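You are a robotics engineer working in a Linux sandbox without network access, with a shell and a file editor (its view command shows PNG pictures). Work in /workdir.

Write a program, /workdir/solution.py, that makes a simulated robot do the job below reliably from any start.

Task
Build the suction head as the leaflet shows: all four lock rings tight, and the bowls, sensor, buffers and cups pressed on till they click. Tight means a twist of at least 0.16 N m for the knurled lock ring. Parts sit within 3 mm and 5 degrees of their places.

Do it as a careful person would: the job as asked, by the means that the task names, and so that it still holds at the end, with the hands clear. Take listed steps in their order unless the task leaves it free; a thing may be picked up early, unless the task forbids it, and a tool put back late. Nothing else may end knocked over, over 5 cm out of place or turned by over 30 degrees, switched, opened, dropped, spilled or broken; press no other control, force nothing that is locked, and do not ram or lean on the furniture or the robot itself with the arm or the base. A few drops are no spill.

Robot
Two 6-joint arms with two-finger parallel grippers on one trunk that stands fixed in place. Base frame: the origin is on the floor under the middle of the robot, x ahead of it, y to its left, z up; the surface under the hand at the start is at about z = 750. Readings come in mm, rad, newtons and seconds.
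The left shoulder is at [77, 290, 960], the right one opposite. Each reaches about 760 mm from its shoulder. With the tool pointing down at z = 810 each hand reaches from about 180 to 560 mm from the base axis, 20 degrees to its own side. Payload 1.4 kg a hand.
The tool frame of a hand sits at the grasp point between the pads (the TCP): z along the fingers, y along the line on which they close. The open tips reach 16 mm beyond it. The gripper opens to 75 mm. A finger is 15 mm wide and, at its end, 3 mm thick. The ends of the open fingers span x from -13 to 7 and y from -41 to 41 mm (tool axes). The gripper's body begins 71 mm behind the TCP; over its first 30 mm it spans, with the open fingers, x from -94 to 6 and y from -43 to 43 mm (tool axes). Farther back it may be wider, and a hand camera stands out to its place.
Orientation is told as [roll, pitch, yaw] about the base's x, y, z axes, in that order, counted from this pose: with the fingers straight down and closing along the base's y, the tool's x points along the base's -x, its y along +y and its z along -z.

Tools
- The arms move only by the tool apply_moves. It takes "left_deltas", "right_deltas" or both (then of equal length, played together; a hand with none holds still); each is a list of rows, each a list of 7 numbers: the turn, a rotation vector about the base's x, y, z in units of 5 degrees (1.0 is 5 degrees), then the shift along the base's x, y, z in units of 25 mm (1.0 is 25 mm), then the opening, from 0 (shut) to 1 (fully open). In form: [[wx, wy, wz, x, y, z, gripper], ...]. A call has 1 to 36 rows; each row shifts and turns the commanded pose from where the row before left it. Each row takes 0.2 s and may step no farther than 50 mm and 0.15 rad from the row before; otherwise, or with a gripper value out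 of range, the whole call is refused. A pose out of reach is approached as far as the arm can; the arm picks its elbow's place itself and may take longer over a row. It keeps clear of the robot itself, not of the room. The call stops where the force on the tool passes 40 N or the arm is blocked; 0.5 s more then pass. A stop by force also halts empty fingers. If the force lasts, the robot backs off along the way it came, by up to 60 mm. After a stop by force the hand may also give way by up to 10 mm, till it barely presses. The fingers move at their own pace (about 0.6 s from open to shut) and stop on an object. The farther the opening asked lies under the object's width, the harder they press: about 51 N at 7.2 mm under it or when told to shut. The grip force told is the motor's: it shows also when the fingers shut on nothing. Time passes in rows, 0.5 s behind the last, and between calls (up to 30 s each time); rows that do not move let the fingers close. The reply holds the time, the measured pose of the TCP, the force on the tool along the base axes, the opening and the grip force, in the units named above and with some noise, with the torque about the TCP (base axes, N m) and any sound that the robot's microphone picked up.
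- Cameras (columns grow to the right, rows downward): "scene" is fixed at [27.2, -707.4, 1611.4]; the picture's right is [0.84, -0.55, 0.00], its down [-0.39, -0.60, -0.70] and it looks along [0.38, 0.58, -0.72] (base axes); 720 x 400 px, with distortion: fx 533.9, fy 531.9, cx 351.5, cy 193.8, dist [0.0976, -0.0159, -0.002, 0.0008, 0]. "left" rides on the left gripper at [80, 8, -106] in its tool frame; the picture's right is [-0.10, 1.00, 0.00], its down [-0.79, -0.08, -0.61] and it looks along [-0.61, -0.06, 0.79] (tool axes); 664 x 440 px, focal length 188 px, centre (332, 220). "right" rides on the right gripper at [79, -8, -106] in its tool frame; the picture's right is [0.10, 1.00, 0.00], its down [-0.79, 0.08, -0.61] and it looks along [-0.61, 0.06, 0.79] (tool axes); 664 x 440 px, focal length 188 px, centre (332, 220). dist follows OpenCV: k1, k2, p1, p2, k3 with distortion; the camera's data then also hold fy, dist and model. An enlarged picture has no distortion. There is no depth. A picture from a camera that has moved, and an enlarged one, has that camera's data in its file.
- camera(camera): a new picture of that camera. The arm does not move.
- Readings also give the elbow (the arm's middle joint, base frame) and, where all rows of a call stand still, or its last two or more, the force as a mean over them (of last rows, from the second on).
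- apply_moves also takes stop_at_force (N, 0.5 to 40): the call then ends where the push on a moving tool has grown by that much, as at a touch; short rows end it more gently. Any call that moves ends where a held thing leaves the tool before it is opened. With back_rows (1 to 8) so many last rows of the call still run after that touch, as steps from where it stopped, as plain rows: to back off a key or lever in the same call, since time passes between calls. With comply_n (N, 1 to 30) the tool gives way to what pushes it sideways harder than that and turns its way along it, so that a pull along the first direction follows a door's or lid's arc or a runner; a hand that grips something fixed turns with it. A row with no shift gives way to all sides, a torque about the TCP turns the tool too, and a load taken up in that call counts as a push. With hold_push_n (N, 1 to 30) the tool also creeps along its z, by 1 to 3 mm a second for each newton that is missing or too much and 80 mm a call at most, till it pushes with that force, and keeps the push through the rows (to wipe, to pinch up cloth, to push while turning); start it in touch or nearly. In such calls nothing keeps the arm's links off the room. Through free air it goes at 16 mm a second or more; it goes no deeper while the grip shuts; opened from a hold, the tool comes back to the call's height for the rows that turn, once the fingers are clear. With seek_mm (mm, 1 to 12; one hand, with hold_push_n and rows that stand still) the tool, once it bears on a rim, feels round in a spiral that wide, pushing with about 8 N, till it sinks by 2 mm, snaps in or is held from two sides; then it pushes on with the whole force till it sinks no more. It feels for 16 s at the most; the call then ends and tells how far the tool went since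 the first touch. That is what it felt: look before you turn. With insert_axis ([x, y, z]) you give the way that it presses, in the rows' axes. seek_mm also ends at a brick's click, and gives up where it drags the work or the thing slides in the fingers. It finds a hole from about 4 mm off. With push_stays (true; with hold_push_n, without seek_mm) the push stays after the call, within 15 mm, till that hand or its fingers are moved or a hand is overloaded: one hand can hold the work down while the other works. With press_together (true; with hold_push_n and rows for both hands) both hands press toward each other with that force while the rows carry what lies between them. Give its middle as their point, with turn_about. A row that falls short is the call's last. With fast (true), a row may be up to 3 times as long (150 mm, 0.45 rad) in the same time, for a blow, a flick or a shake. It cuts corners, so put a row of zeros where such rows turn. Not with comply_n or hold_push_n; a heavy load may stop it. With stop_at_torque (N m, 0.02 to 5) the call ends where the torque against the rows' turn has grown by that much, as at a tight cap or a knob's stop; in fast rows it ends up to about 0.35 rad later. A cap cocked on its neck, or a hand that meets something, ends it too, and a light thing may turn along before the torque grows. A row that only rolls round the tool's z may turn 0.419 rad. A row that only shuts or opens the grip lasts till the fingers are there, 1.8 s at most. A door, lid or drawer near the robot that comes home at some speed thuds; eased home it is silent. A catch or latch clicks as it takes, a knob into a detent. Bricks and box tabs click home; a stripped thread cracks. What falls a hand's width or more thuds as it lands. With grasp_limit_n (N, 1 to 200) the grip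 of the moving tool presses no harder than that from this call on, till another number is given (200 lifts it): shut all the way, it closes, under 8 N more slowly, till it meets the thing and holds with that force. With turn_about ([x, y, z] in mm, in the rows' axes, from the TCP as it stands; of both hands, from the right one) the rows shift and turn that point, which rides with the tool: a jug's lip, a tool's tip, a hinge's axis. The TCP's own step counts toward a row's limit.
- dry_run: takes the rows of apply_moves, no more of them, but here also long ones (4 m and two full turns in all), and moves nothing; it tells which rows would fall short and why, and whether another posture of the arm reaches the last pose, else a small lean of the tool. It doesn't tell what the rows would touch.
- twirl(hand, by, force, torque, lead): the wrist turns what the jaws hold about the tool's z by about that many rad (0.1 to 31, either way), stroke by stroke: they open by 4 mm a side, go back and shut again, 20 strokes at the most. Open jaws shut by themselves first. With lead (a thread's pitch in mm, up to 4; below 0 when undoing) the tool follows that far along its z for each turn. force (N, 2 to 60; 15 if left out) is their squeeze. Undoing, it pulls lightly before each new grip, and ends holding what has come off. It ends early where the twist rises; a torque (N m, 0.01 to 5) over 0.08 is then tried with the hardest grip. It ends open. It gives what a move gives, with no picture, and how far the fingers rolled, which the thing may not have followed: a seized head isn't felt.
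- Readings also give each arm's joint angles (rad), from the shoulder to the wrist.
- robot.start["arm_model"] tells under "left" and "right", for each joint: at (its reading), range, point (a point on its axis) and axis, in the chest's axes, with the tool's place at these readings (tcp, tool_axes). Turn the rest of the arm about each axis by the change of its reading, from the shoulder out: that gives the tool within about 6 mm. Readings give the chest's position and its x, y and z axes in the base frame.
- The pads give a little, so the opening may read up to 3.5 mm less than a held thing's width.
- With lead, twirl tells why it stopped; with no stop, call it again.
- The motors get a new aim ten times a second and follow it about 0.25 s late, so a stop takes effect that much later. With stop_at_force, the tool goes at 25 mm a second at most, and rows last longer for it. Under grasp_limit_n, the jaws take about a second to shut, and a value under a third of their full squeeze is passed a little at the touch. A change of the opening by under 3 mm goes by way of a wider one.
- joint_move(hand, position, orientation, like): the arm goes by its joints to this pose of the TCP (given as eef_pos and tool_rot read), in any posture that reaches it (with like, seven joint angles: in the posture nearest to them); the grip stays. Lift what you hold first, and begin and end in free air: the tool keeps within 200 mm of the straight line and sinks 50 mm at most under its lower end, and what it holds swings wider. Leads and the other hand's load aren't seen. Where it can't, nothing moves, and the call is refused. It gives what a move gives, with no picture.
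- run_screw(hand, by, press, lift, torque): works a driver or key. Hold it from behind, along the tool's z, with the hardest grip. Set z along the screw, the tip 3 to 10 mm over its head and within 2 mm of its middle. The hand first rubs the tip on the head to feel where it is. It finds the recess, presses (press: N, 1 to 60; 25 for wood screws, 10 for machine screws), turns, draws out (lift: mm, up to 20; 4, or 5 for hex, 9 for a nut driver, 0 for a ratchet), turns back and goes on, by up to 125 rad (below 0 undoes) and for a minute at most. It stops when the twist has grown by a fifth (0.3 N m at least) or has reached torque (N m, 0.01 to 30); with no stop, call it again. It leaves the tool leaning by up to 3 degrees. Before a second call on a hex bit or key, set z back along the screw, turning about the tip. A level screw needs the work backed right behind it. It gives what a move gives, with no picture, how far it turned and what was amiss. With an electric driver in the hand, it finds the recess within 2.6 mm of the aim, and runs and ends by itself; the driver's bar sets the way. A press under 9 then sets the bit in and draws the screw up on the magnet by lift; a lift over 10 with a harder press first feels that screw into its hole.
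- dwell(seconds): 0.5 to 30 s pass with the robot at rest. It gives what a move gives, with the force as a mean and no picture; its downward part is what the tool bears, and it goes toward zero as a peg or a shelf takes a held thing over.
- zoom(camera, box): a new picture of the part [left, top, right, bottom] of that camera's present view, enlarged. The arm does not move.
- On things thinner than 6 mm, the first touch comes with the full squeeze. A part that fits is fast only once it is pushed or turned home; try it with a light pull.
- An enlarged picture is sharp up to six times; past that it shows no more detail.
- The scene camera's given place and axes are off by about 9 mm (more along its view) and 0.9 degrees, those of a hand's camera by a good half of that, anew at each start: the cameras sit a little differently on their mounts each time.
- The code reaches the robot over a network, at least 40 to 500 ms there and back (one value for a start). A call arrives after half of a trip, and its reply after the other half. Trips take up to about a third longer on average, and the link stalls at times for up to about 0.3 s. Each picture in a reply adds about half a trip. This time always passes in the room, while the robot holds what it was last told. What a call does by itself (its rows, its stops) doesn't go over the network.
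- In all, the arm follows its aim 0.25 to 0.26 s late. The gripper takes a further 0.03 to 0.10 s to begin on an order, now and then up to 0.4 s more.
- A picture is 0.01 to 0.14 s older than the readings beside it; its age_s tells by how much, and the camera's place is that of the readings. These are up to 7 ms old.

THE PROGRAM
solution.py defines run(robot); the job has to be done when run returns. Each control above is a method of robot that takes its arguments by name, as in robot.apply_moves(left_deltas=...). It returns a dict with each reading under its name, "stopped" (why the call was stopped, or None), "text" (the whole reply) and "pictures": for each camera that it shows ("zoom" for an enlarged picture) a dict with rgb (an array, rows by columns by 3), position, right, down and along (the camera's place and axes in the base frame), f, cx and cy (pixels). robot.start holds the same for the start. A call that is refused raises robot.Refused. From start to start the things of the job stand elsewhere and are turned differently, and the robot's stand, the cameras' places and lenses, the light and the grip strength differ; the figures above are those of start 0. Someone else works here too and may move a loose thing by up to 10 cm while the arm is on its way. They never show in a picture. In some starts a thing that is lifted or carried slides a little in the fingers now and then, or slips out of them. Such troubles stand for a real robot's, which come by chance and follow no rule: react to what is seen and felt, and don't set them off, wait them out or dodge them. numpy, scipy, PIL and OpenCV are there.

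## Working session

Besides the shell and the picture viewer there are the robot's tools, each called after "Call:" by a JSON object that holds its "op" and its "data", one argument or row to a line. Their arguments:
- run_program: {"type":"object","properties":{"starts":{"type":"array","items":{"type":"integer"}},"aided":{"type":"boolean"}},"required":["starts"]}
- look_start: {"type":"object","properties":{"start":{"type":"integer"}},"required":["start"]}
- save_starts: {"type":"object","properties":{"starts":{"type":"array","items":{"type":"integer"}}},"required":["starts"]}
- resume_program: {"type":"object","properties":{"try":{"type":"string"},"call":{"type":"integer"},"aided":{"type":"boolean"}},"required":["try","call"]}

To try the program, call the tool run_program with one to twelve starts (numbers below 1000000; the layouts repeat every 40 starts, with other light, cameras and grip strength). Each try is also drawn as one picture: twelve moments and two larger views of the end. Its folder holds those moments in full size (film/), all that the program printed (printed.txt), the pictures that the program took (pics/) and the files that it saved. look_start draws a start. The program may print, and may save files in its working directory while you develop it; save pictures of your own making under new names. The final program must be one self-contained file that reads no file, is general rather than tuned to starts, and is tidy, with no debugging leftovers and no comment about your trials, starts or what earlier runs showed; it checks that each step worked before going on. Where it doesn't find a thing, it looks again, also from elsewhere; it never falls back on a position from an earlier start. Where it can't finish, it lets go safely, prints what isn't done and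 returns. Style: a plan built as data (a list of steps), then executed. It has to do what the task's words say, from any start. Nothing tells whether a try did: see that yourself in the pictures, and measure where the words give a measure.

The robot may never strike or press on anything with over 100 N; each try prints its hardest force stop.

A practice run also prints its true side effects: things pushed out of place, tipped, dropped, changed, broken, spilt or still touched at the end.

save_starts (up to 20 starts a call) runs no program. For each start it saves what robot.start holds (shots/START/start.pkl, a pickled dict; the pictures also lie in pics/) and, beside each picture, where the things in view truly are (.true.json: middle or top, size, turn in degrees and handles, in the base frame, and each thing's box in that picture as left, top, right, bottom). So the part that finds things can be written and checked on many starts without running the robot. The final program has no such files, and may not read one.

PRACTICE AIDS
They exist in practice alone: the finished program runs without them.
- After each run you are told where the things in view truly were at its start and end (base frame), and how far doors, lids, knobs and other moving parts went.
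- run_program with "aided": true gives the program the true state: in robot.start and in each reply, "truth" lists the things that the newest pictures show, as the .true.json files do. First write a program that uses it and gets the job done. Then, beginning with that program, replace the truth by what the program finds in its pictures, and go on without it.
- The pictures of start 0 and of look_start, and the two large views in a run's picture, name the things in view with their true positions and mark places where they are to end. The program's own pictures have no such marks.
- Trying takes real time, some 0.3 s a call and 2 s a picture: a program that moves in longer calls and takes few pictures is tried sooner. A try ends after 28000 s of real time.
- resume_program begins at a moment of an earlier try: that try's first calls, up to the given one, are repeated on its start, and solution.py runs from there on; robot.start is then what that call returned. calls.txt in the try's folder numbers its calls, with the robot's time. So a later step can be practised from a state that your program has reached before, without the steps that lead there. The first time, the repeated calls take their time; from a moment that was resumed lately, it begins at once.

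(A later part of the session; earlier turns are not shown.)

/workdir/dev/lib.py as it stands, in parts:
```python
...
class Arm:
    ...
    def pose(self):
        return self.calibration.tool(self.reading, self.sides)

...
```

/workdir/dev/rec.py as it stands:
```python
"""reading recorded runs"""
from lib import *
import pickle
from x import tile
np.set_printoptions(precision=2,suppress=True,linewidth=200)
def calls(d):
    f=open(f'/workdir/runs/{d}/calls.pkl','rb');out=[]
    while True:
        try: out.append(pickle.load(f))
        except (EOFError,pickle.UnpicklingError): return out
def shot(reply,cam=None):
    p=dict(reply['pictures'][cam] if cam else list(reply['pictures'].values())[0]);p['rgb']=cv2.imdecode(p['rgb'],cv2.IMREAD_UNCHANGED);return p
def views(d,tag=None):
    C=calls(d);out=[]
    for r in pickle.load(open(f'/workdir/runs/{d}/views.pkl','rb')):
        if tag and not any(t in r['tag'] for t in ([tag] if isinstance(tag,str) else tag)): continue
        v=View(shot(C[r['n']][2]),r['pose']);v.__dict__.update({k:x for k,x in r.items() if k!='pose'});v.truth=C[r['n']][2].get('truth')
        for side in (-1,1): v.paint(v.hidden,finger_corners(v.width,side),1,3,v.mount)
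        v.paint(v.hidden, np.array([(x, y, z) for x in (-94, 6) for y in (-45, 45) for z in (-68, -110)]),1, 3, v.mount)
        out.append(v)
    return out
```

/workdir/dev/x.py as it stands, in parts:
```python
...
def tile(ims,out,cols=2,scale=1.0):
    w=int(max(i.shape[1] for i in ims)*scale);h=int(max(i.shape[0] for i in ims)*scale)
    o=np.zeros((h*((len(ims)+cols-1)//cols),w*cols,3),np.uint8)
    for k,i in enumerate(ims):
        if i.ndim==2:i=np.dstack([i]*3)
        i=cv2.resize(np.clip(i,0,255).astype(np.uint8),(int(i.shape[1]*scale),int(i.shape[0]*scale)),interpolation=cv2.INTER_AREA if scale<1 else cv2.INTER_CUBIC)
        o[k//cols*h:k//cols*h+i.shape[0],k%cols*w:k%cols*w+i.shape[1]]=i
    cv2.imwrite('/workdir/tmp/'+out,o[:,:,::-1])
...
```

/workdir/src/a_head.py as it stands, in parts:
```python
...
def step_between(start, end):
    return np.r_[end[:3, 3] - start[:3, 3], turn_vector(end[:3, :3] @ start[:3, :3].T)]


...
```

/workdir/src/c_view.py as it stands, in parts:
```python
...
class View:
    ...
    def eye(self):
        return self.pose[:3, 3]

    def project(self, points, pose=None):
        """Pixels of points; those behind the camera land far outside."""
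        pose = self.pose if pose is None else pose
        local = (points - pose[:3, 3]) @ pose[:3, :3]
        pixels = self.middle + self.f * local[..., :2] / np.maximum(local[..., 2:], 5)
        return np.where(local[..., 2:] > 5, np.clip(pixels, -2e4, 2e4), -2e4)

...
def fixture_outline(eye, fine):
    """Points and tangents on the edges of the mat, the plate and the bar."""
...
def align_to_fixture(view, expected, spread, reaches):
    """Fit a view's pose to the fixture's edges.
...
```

```bash
cd /workdir/dev; grep -v -e settle -e goal -e want -e plate -e tile ../runs/011_start11/dev.txt | cut -c1-110 | sed -n '8,42p'; cat > /tmp/p.py <<'E'
import sys; sys.path.insert(0,'/workdir/dev')
from prof import *
ims=[]
V=views('011_start11')
for v in V:
    if v.tag=='knurled lock ring':
        w=[u for u in V if u.n==v.n-1][0];print(v.hand,v.located,w.located)
        im=cv2.resize(w.rgb,None,fx=2,fy=2,interpolation=cv2.INTER_CUBIC)
        for u in w.project(fixture_outline(w.eye,True)[0]):
            if abs(u).max()<1000: cv2.circle(im,tuple(np.round((u*2+.5)*8).astype(int).tolist()),9,(0,255,0),-1,cv2.LINE_AA,3)
        ims.append(im[:560])
tile([ims[0],ims[2],ims[5]],'a.png',1,1)
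E
rm -f ../tmp/a.png; python /tmp/p.py
```

```text
False
False
False
False
False
False
False
left wide True 0.56 chi 4 doubt 0.7 f 188 [ 0.13  0.21  0.34 -0.12 -0.06  0.07]
left coil spring False 0.16 chi 0 doubt 2.1 f 742 [-0.    0.08  0.04  0.02 -0.01  0.01]
left wide True 0.73 chi 2 doubt 0.9 f 188 [-0.59  0.28  0.13 -0.06  0.11  0.05]
left coil spring True 0.68 chi 4 doubt 2.4 f 777 [-0.52  0.4  -0.02 -0.    0.14  0.09]
left wide True 0.66 chi 22 doubt 0.6 f 188 [-2.22  1.24  0.26  0.04 -0.15 -0.13]
left coil spring True 0.60 chi 1 doubt 2.1 f 783 [-0.11 -0.   -0.19 -0.03  0.07  0.01]
left wide True 0.62 chi 2 doubt 0.6 f 188 [-0.59 -0.05  0.02 -0.05 -0.02 -0.07]
left coil spring True 0.44 chi 3 doubt 2.6 f 948 [-0.17  0.   -0.32 -0.03  0.15  0.01]
left wide True 0.58 chi 1 doubt 0.7 f 188 [-0.21  0.04 -0.21  0.03  0.14  0.02]
left air filter True 0.48 chi 2 doubt 2.9 f 947 [ 0.15 -0.25 -0.34 -0.09  0.02 -0.03]
left wide True 0.76 chi 13 doubt 0.5 f 188 [-0.62  0.13  0.5  -0.16 -0.09 -0.19]
left air filter True 0.36 chi 0 doubt 1.8 f 748 [ 0.    0.02  0.    0.    0.   -0.  ]
left wide True 0.87 chi 1 doubt 0.5 f 188 [-0.09  0.11 -0.16  0.04  0.09  0.03]
left air filter True 0.36 chi 0 doubt 1.9 f 757 [-0.   -0.03 -0.03 -0.01  0.01 -0.01]
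left wide True 0.69 chi 7 doubt 0.5 f 188 [-0.58 -0.05 -0.08  0.04  0.03 -0.18]
left air filter True 0.68 chi 4 doubt 1.9 f 760 [ 0.04  0.64 -0.09  0.1   0.01  0.01]
left wide True 0.60 chi 3 doubt 0.5 f 188 [-0.21  0.02  0.41 -0.1  -0.05 -0.09]
left air filter True 0.84 chi 8 doubt 2.4 f 933 [-0.07  0.59 -0.05  0.06  0.15  0.11]
left wide True 0.78 chi 9 doubt 0.5 f 188 [-0.32  0.83 -0.84 -0.01  0.08  0.09]
left knurled lock ring False 0.04 chi 0 doubt 1.9 f 762 [-0.05  0.01 -0.04  0.    0.01 -0.  ]
left wide True 0.81 chi 13 doubt 0.5 f 188 [-0.61  0.32 -0.35  0.1   0.17 -0.21]
left knurled lock ring False 0.17 chi 1 doubt 1.8 f 761 [-0.03  0.15 -0.25  0.07  0.05  0.01]
left wide True 0.69 chi 1 doubt 0.5 f 188 [-0.13 -0.12 -0.13  0.02  0.02 -0.07]
left knurled lock ring False 0.16 chi 0 doubt 2.3 f 933 [ 0.09  0.03 -0.01  0.01 -0.    0.02]
left wide True 0.75 chi 13 doubt 0.5 f 188 [-0.45  1.08 -0.59  0.14  0.13  0.09]
left suction cup False 0.07 chi 0 doubt 1.9 f 763 [-0.  0. -0.  0.  0.  0.]
left wide True 0.67 chi 3 doubt 0.5 f 188 [-0.05  0.05 -0.12  0.14  0.04 -0.07]
left suction cup True 0.76 chi 4 doubt 2.2 f 933 [-0.1  -0.08 -0.39  0.08  0.1  -0.05]
left False True
left False True
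left False True
right False True
right False True
right False True
right False True
```

View /workdir/tmp/a.png

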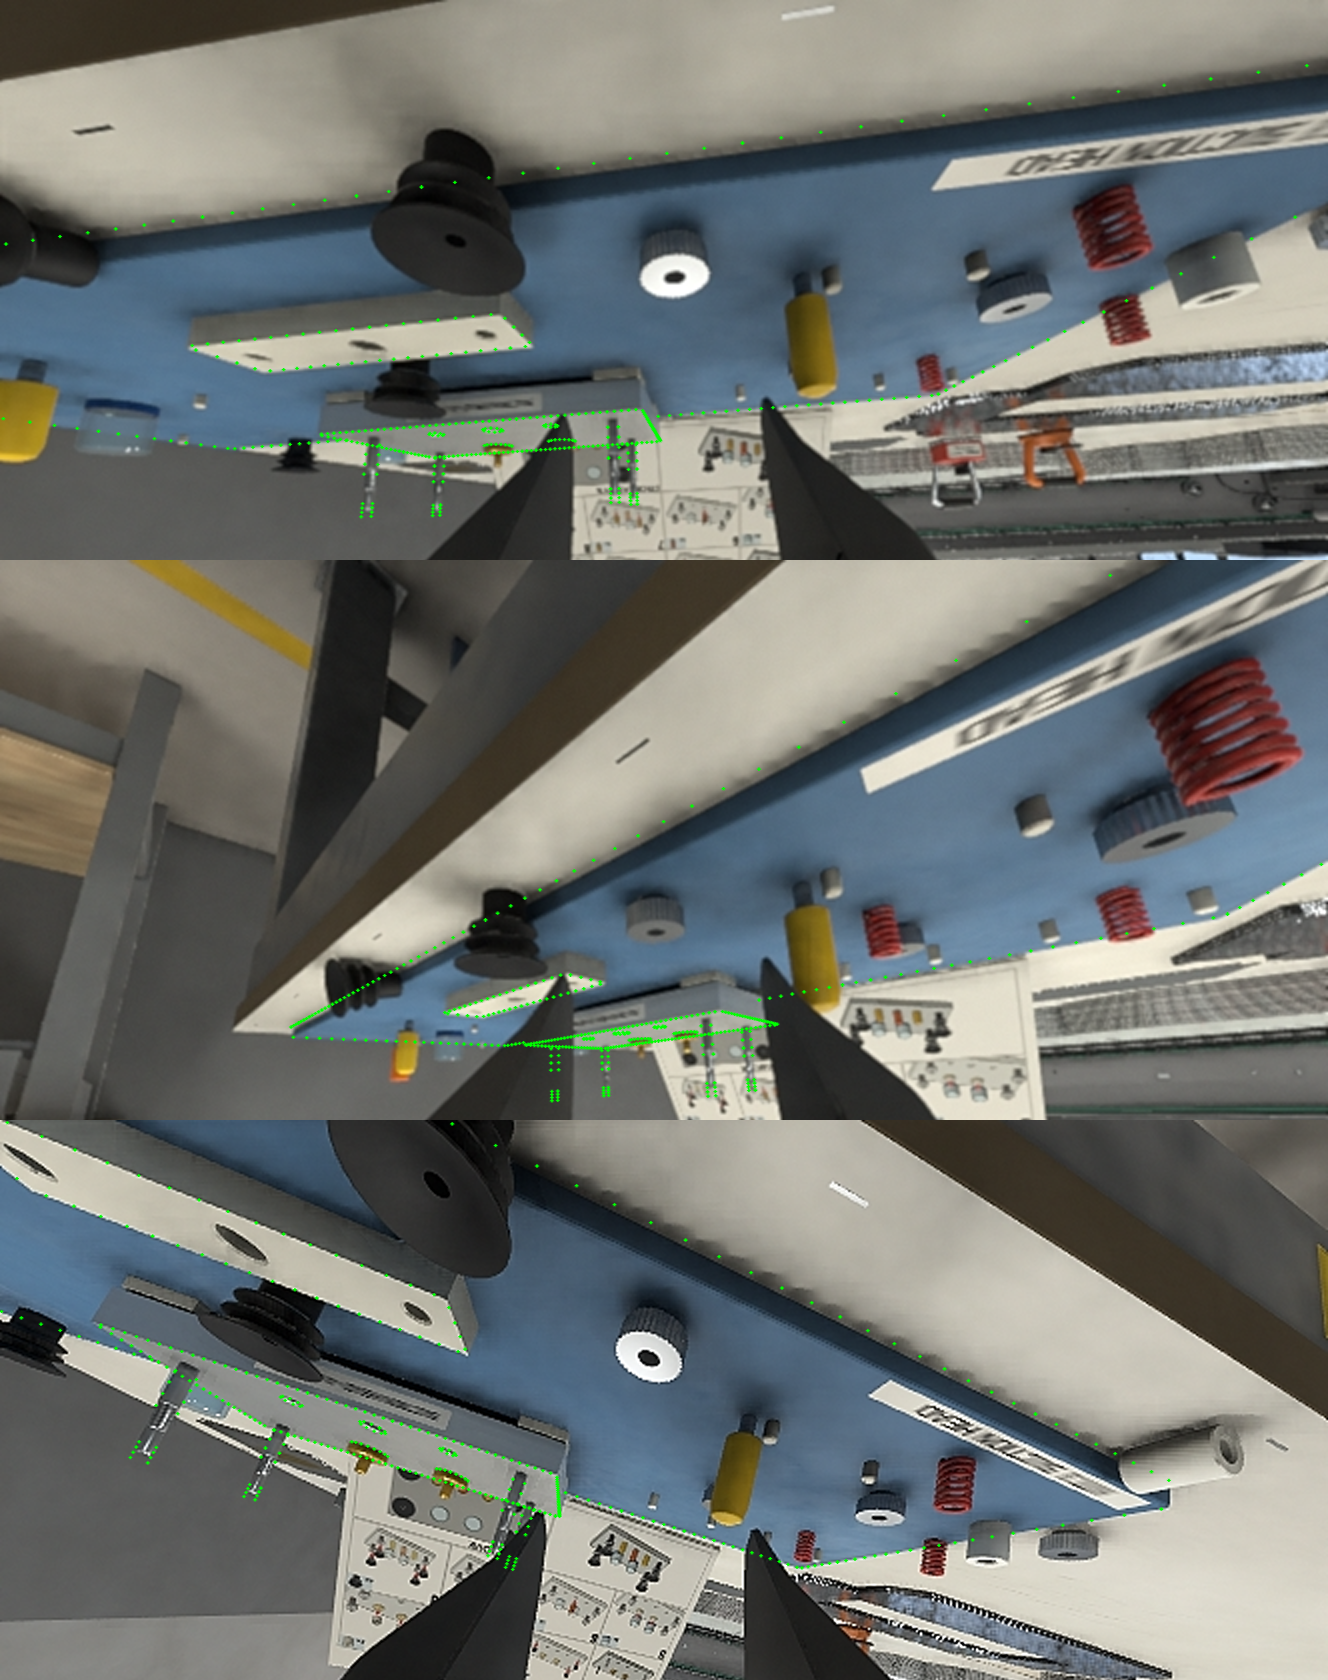

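```bash
cd /workdir/dev; cat > /tmp/p.py <<'E'
import sys; sys.path.insert(0,'/workdir/dev')
from prof import *
for d in ('011_start11',):
  for v in views(d,['wide','plate']):
    e=v.pose.copy()
    _,s0=align_to_fixture(v,e,np.eye(6)*1e-12,[2])
    v.pose=e
    I,s1=align_to_fixture(v,e,np.diag([5,5,5,.03,.03,.03])**2,[10,7,7,4.5,4.5,3,3,2,2])
    print(v.n,v.hand,v.tag,v.eye.round(),'%.2f %.2f'%(s0,s1),step_between(e,v.pose)*[1,1,1,57,57,57],np.sqrt(np.diag(np.linalg.inv(I+1e-6*np.eye(6))))[:3])
E
python /tmp/p.py | awk 'NR%2==1'
```

```text
5 left wide [-174.   94.  266.] 0.93 0.93 [-0.    0.02 -0.02  0.01 -0.01 -0.02] [0.56 0.5  0.51]
13 left wide [-30. 304. 256.] 0.91 0.91 [-0.86 -0.05  0.05  0.01 -0.13  0.02] [0.86 0.58 0.25]
21 left plate [-78. 112. 190.] 0.39 0.61 [ 2.42  2.08 -0.98 -0.68  0.83 -0.08] [0.21 0.24 0.28]
33 left plate [-75. 112. 184.] 0.49 0.57 [ 2.21  1.39  1.26 -0.5   0.87 -0.07] [0.2  0.24 0.29]
45 left plate [-75. 113. 184.] 0.50 0.59 [ 3.87  1.09  2.99 -0.35  1.49 -0.17] [0.23 0.22 0.33]
57 left plate [-77. 114. 192.] 0.50 0.57 [ 1.6   2.08  0.12 -0.67  0.54 -0.13] [0.23 0.21 0.31]
69 left plate [-76. 113. 186.] 0.51 0.59 [ 3.04  0.97  0.97 -0.29  0.83 -0.13] [0.21 0.25 0.31]
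74 left wide [-146.  260.  102.] 0.73 0.88 [-4.11 -0.47  0.03 -0.08 -0.29  0.17] [0.76 1.57 0.52]
80 left wide [-187.  342.   73.] 0.61 0.73 [-2.77  1.77  0.08 -0.05 -0.04  0.01] [0.53 0.45 0.39]
86 left wide [-207.  369.  156.] 0.75 0.80 [-1.53  0.13  0.37  0.02 -0.05  0.12] [0.36 0.33 0.49]
92 left wide [-252.  436.  110.] 0.70 0.83 [-3.83  1.23  1.16  0.01  0.07  0.21] [0.26 0.23 0.78]
98 left wide [-305.  155.  102.] 0.77 0.77 [-2.37 -0.73 -0.46 -0.07 -0.13  0.3 ] [0.25 0.52 0.43]
104 left wide [-307.  247.   83.] 0.69 0.78 [-6.74  2.89  2.88  0.07  0.28  0.05] [0.6  0.69 0.89]
110 left wide [-313.  209.   80.] 0.68 0.74 [-0.65  3.44  1.5   0.13  0.13 -0.43] [0.69 0.79 0.76]
116 left wide [-293.   74.   78.] 0.73 0.75 [-4.38  0.28  1.73  0.04  0.18  0.16] [0.43 0.38 0.51]
141 right wide [-17. -85. 262.] 0.97 0.97 [ 0.23 -0.02  0.01  0.01  0.05  0.03] [0.42 0.3  0.19]
149 right wide [-196. -293.  262.] 0.91 0.91 [ 0.39 -0.15  0.15  0.02  0.07  0.02] [0.48 0.35 0.39]
159 right plate [-86. -94. 197.] 0.86 0.85 [-0.32 -0.14 -0.34  0.04 -0.13  0.01] [0.21 0.19 0.24]
171 right plate [-83. -93. 195.] 0.87 0.89 [-0.2  -0.28 -0.34  0.08 -0.09  0.01] [0.24 0.18 0.25]
183 right plate [-86. -94. 193.] 0.87 0.89 [ 0.38  0.15  0.37 -0.04  0.15 -0.02] [0.22 0.19 0.26]
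195 right plate [-87. -94. 198.] 0.85 0.85 [-0.42 -0.19 -0.48  0.06 -0.17  0.01] [0.21 0.21 0.26]
203 right wide [-221.   88.  158.] 0.86 0.86 [-0.16  0.3   0.83 -0.07  0.14 -0.05] [0.29 0.28 0.44]
209 right wide [-307.  147.  113.] 0.78 0.80 [-1.4  -1.93  0.17  0.03 -0.01  0.41] [0.22 0.48 0.35]
215 right wide [-257.   24.  161.] 0.83 0.86 [-0.56 -0.35  1.3  -0.04  0.18  0.05] [0.23 0.46 0.54]
221 right wide [-305.  -40.   80.] 0.87 0.91 [-2.53 -1.32  1.43  0.09  0.19  0.  ] [0.46 0.92 0.45]
227 right wide [-271. -194.  112.] 0.86 0.88 [-0.69 -0.13  1.46 -0.09  0.2  -0.02] [0.4  0.43 0.59]
233 right wide [-222. -218.  183.] 0.90 0.90 [ 0.36  0.74  0.4  -0.08  0.08  0.02] [0.3  0.34 0.31]
239 right wide [-235. -113.  136.] 0.88 0.90 [ 0.25 -0.96  0.38  0.05  0.1   0.16] [0.19 0.29 0.37]
```

```bash
cd /workdir/dev; grep -v -e settle -e goal -e want ../runs/011_start11/dev.txt | cut -c1-110 | sed -n '1,22p'; cat >> rec.py <<'E'
def dots(im,uv,col=(0,255,0),k=1,r=1.0):
    for u in uv:
        if abs(u).max()<2000: cv2.circle(im,tuple(np.round((u*k+(k-1)/2)*8).astype(int).tolist()),int(8*r),col,-1,cv2.LINE_AA,3)
    return im
def overlay(w,k=2):
    return dots(cv2.resize(w.rgb,None,fx=k,fy=k,interpolation=cv2.INTER_CUBIC),w.project(fixture_outline(w.eye,True)[0]),k=k)
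E
cat > /tmp/p.py <<'E'
import sys; sys.path.insert(0,'/workdir/dev')
from prof import *
V={v.n:v for v in views('011_start11',['wide','plate'])}
v=V[21];ims=[overlay(v)[:700]];e=v.pose
align_to_fixture(v,e,np.diag([5,5,5,.03,.03,.03])**2,[10,7,7,4.5,4.5,3,3,2,2]);ims.append(overlay(v)[:700])
tile(ims,'a.png',1,1)
E
rm -f ../tmp/a.png; python /tmp/p.py
```

```text
left  True 0.92 chi 1 doubt 27.4 f 188 [11.49 -2.18  6.91  0.81  1.63 -1.77]
right  True 0.94 chi 0 doubt 27.1 f 188 [12.73  1.09 -1.7   0.59 -0.42 -0.81]
left wide True 0.92 chi 3 doubt 9.5 f 188 [11.71  3.68  2.43  0.93 -0.23 -0.01]
left tile True 0.94 chi 1 doubt 2.6 f 738 [ 0.16  0.2   0.12  0.08  0.03 -0.01]
left tile True 0.91 chi 0 doubt 1.4 f 481 [ 0.16 -0.21  0.01 -0.    0.02  0.  ]
left wide True 0.90 chi 5 doubt 3.1 f 188 [-0.39 -3.33 -0.44 -0.23 -0.11 -0.18]
left tile True 0.87 chi 2 doubt 1.1 f 385 [-0.28  0.16 -0.03 -0.04 -0.09 -0.1 ]
left tile True 0.80 chi 1 doubt 1.1 f 439 [-0.    0.02  0.02  0.01 -0.02 -0.08]
left wide True 0.94 chi 13 doubt 1.4 f 188 [-3.13  1.71 -1.5   0.16  0.26 -0.04]
left tile True 0.60 chi 0 doubt 2.4 f 672 [-0.24  0.06 -0.09 -0.01  0.04  0.  ]
left tile True 0.92 chi 0 doubt 1.6 f 518 [-0.18  0.15 -0.01  0.03  0.01  0.02]
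left wide True 0.82 chi 2 doubt 0.8 f 188 [-0.35 -0.25 -0.3  -0.06 -0.01  0.11]
left tile True 0.89 chi 2 doubt 1.2 f 393 [-0.12 -0.32 -0.19 -0.01  0.03  0.1 ]
left tile True 0.91 chi 1 doubt 1.1 f 409 [-0.09 -0.12 -0.05 -0.04  0.01  0.04]
left plate True 0.39 chi 4 doubt 3.5 f 389 [ 0.65 -0.24 -0.63  0.16  0.12  0.12]
False
left plate True 0.37 chi 2 doubt 1.7 f 386 [-0.28  0.34 -0.14  0.06  0.06  0.1 ]
False
left plate True 0.50 chi 7 doubt 1.0 f 381 [-0.12  0.22 -0.74 -0.01  0.2   0.03]
False
left plate True 0.43 chi 31 doubt 1.0 f 372 [ 0.89 -1.2  -1.35 -0.07  0.11 -0.04]
False
```

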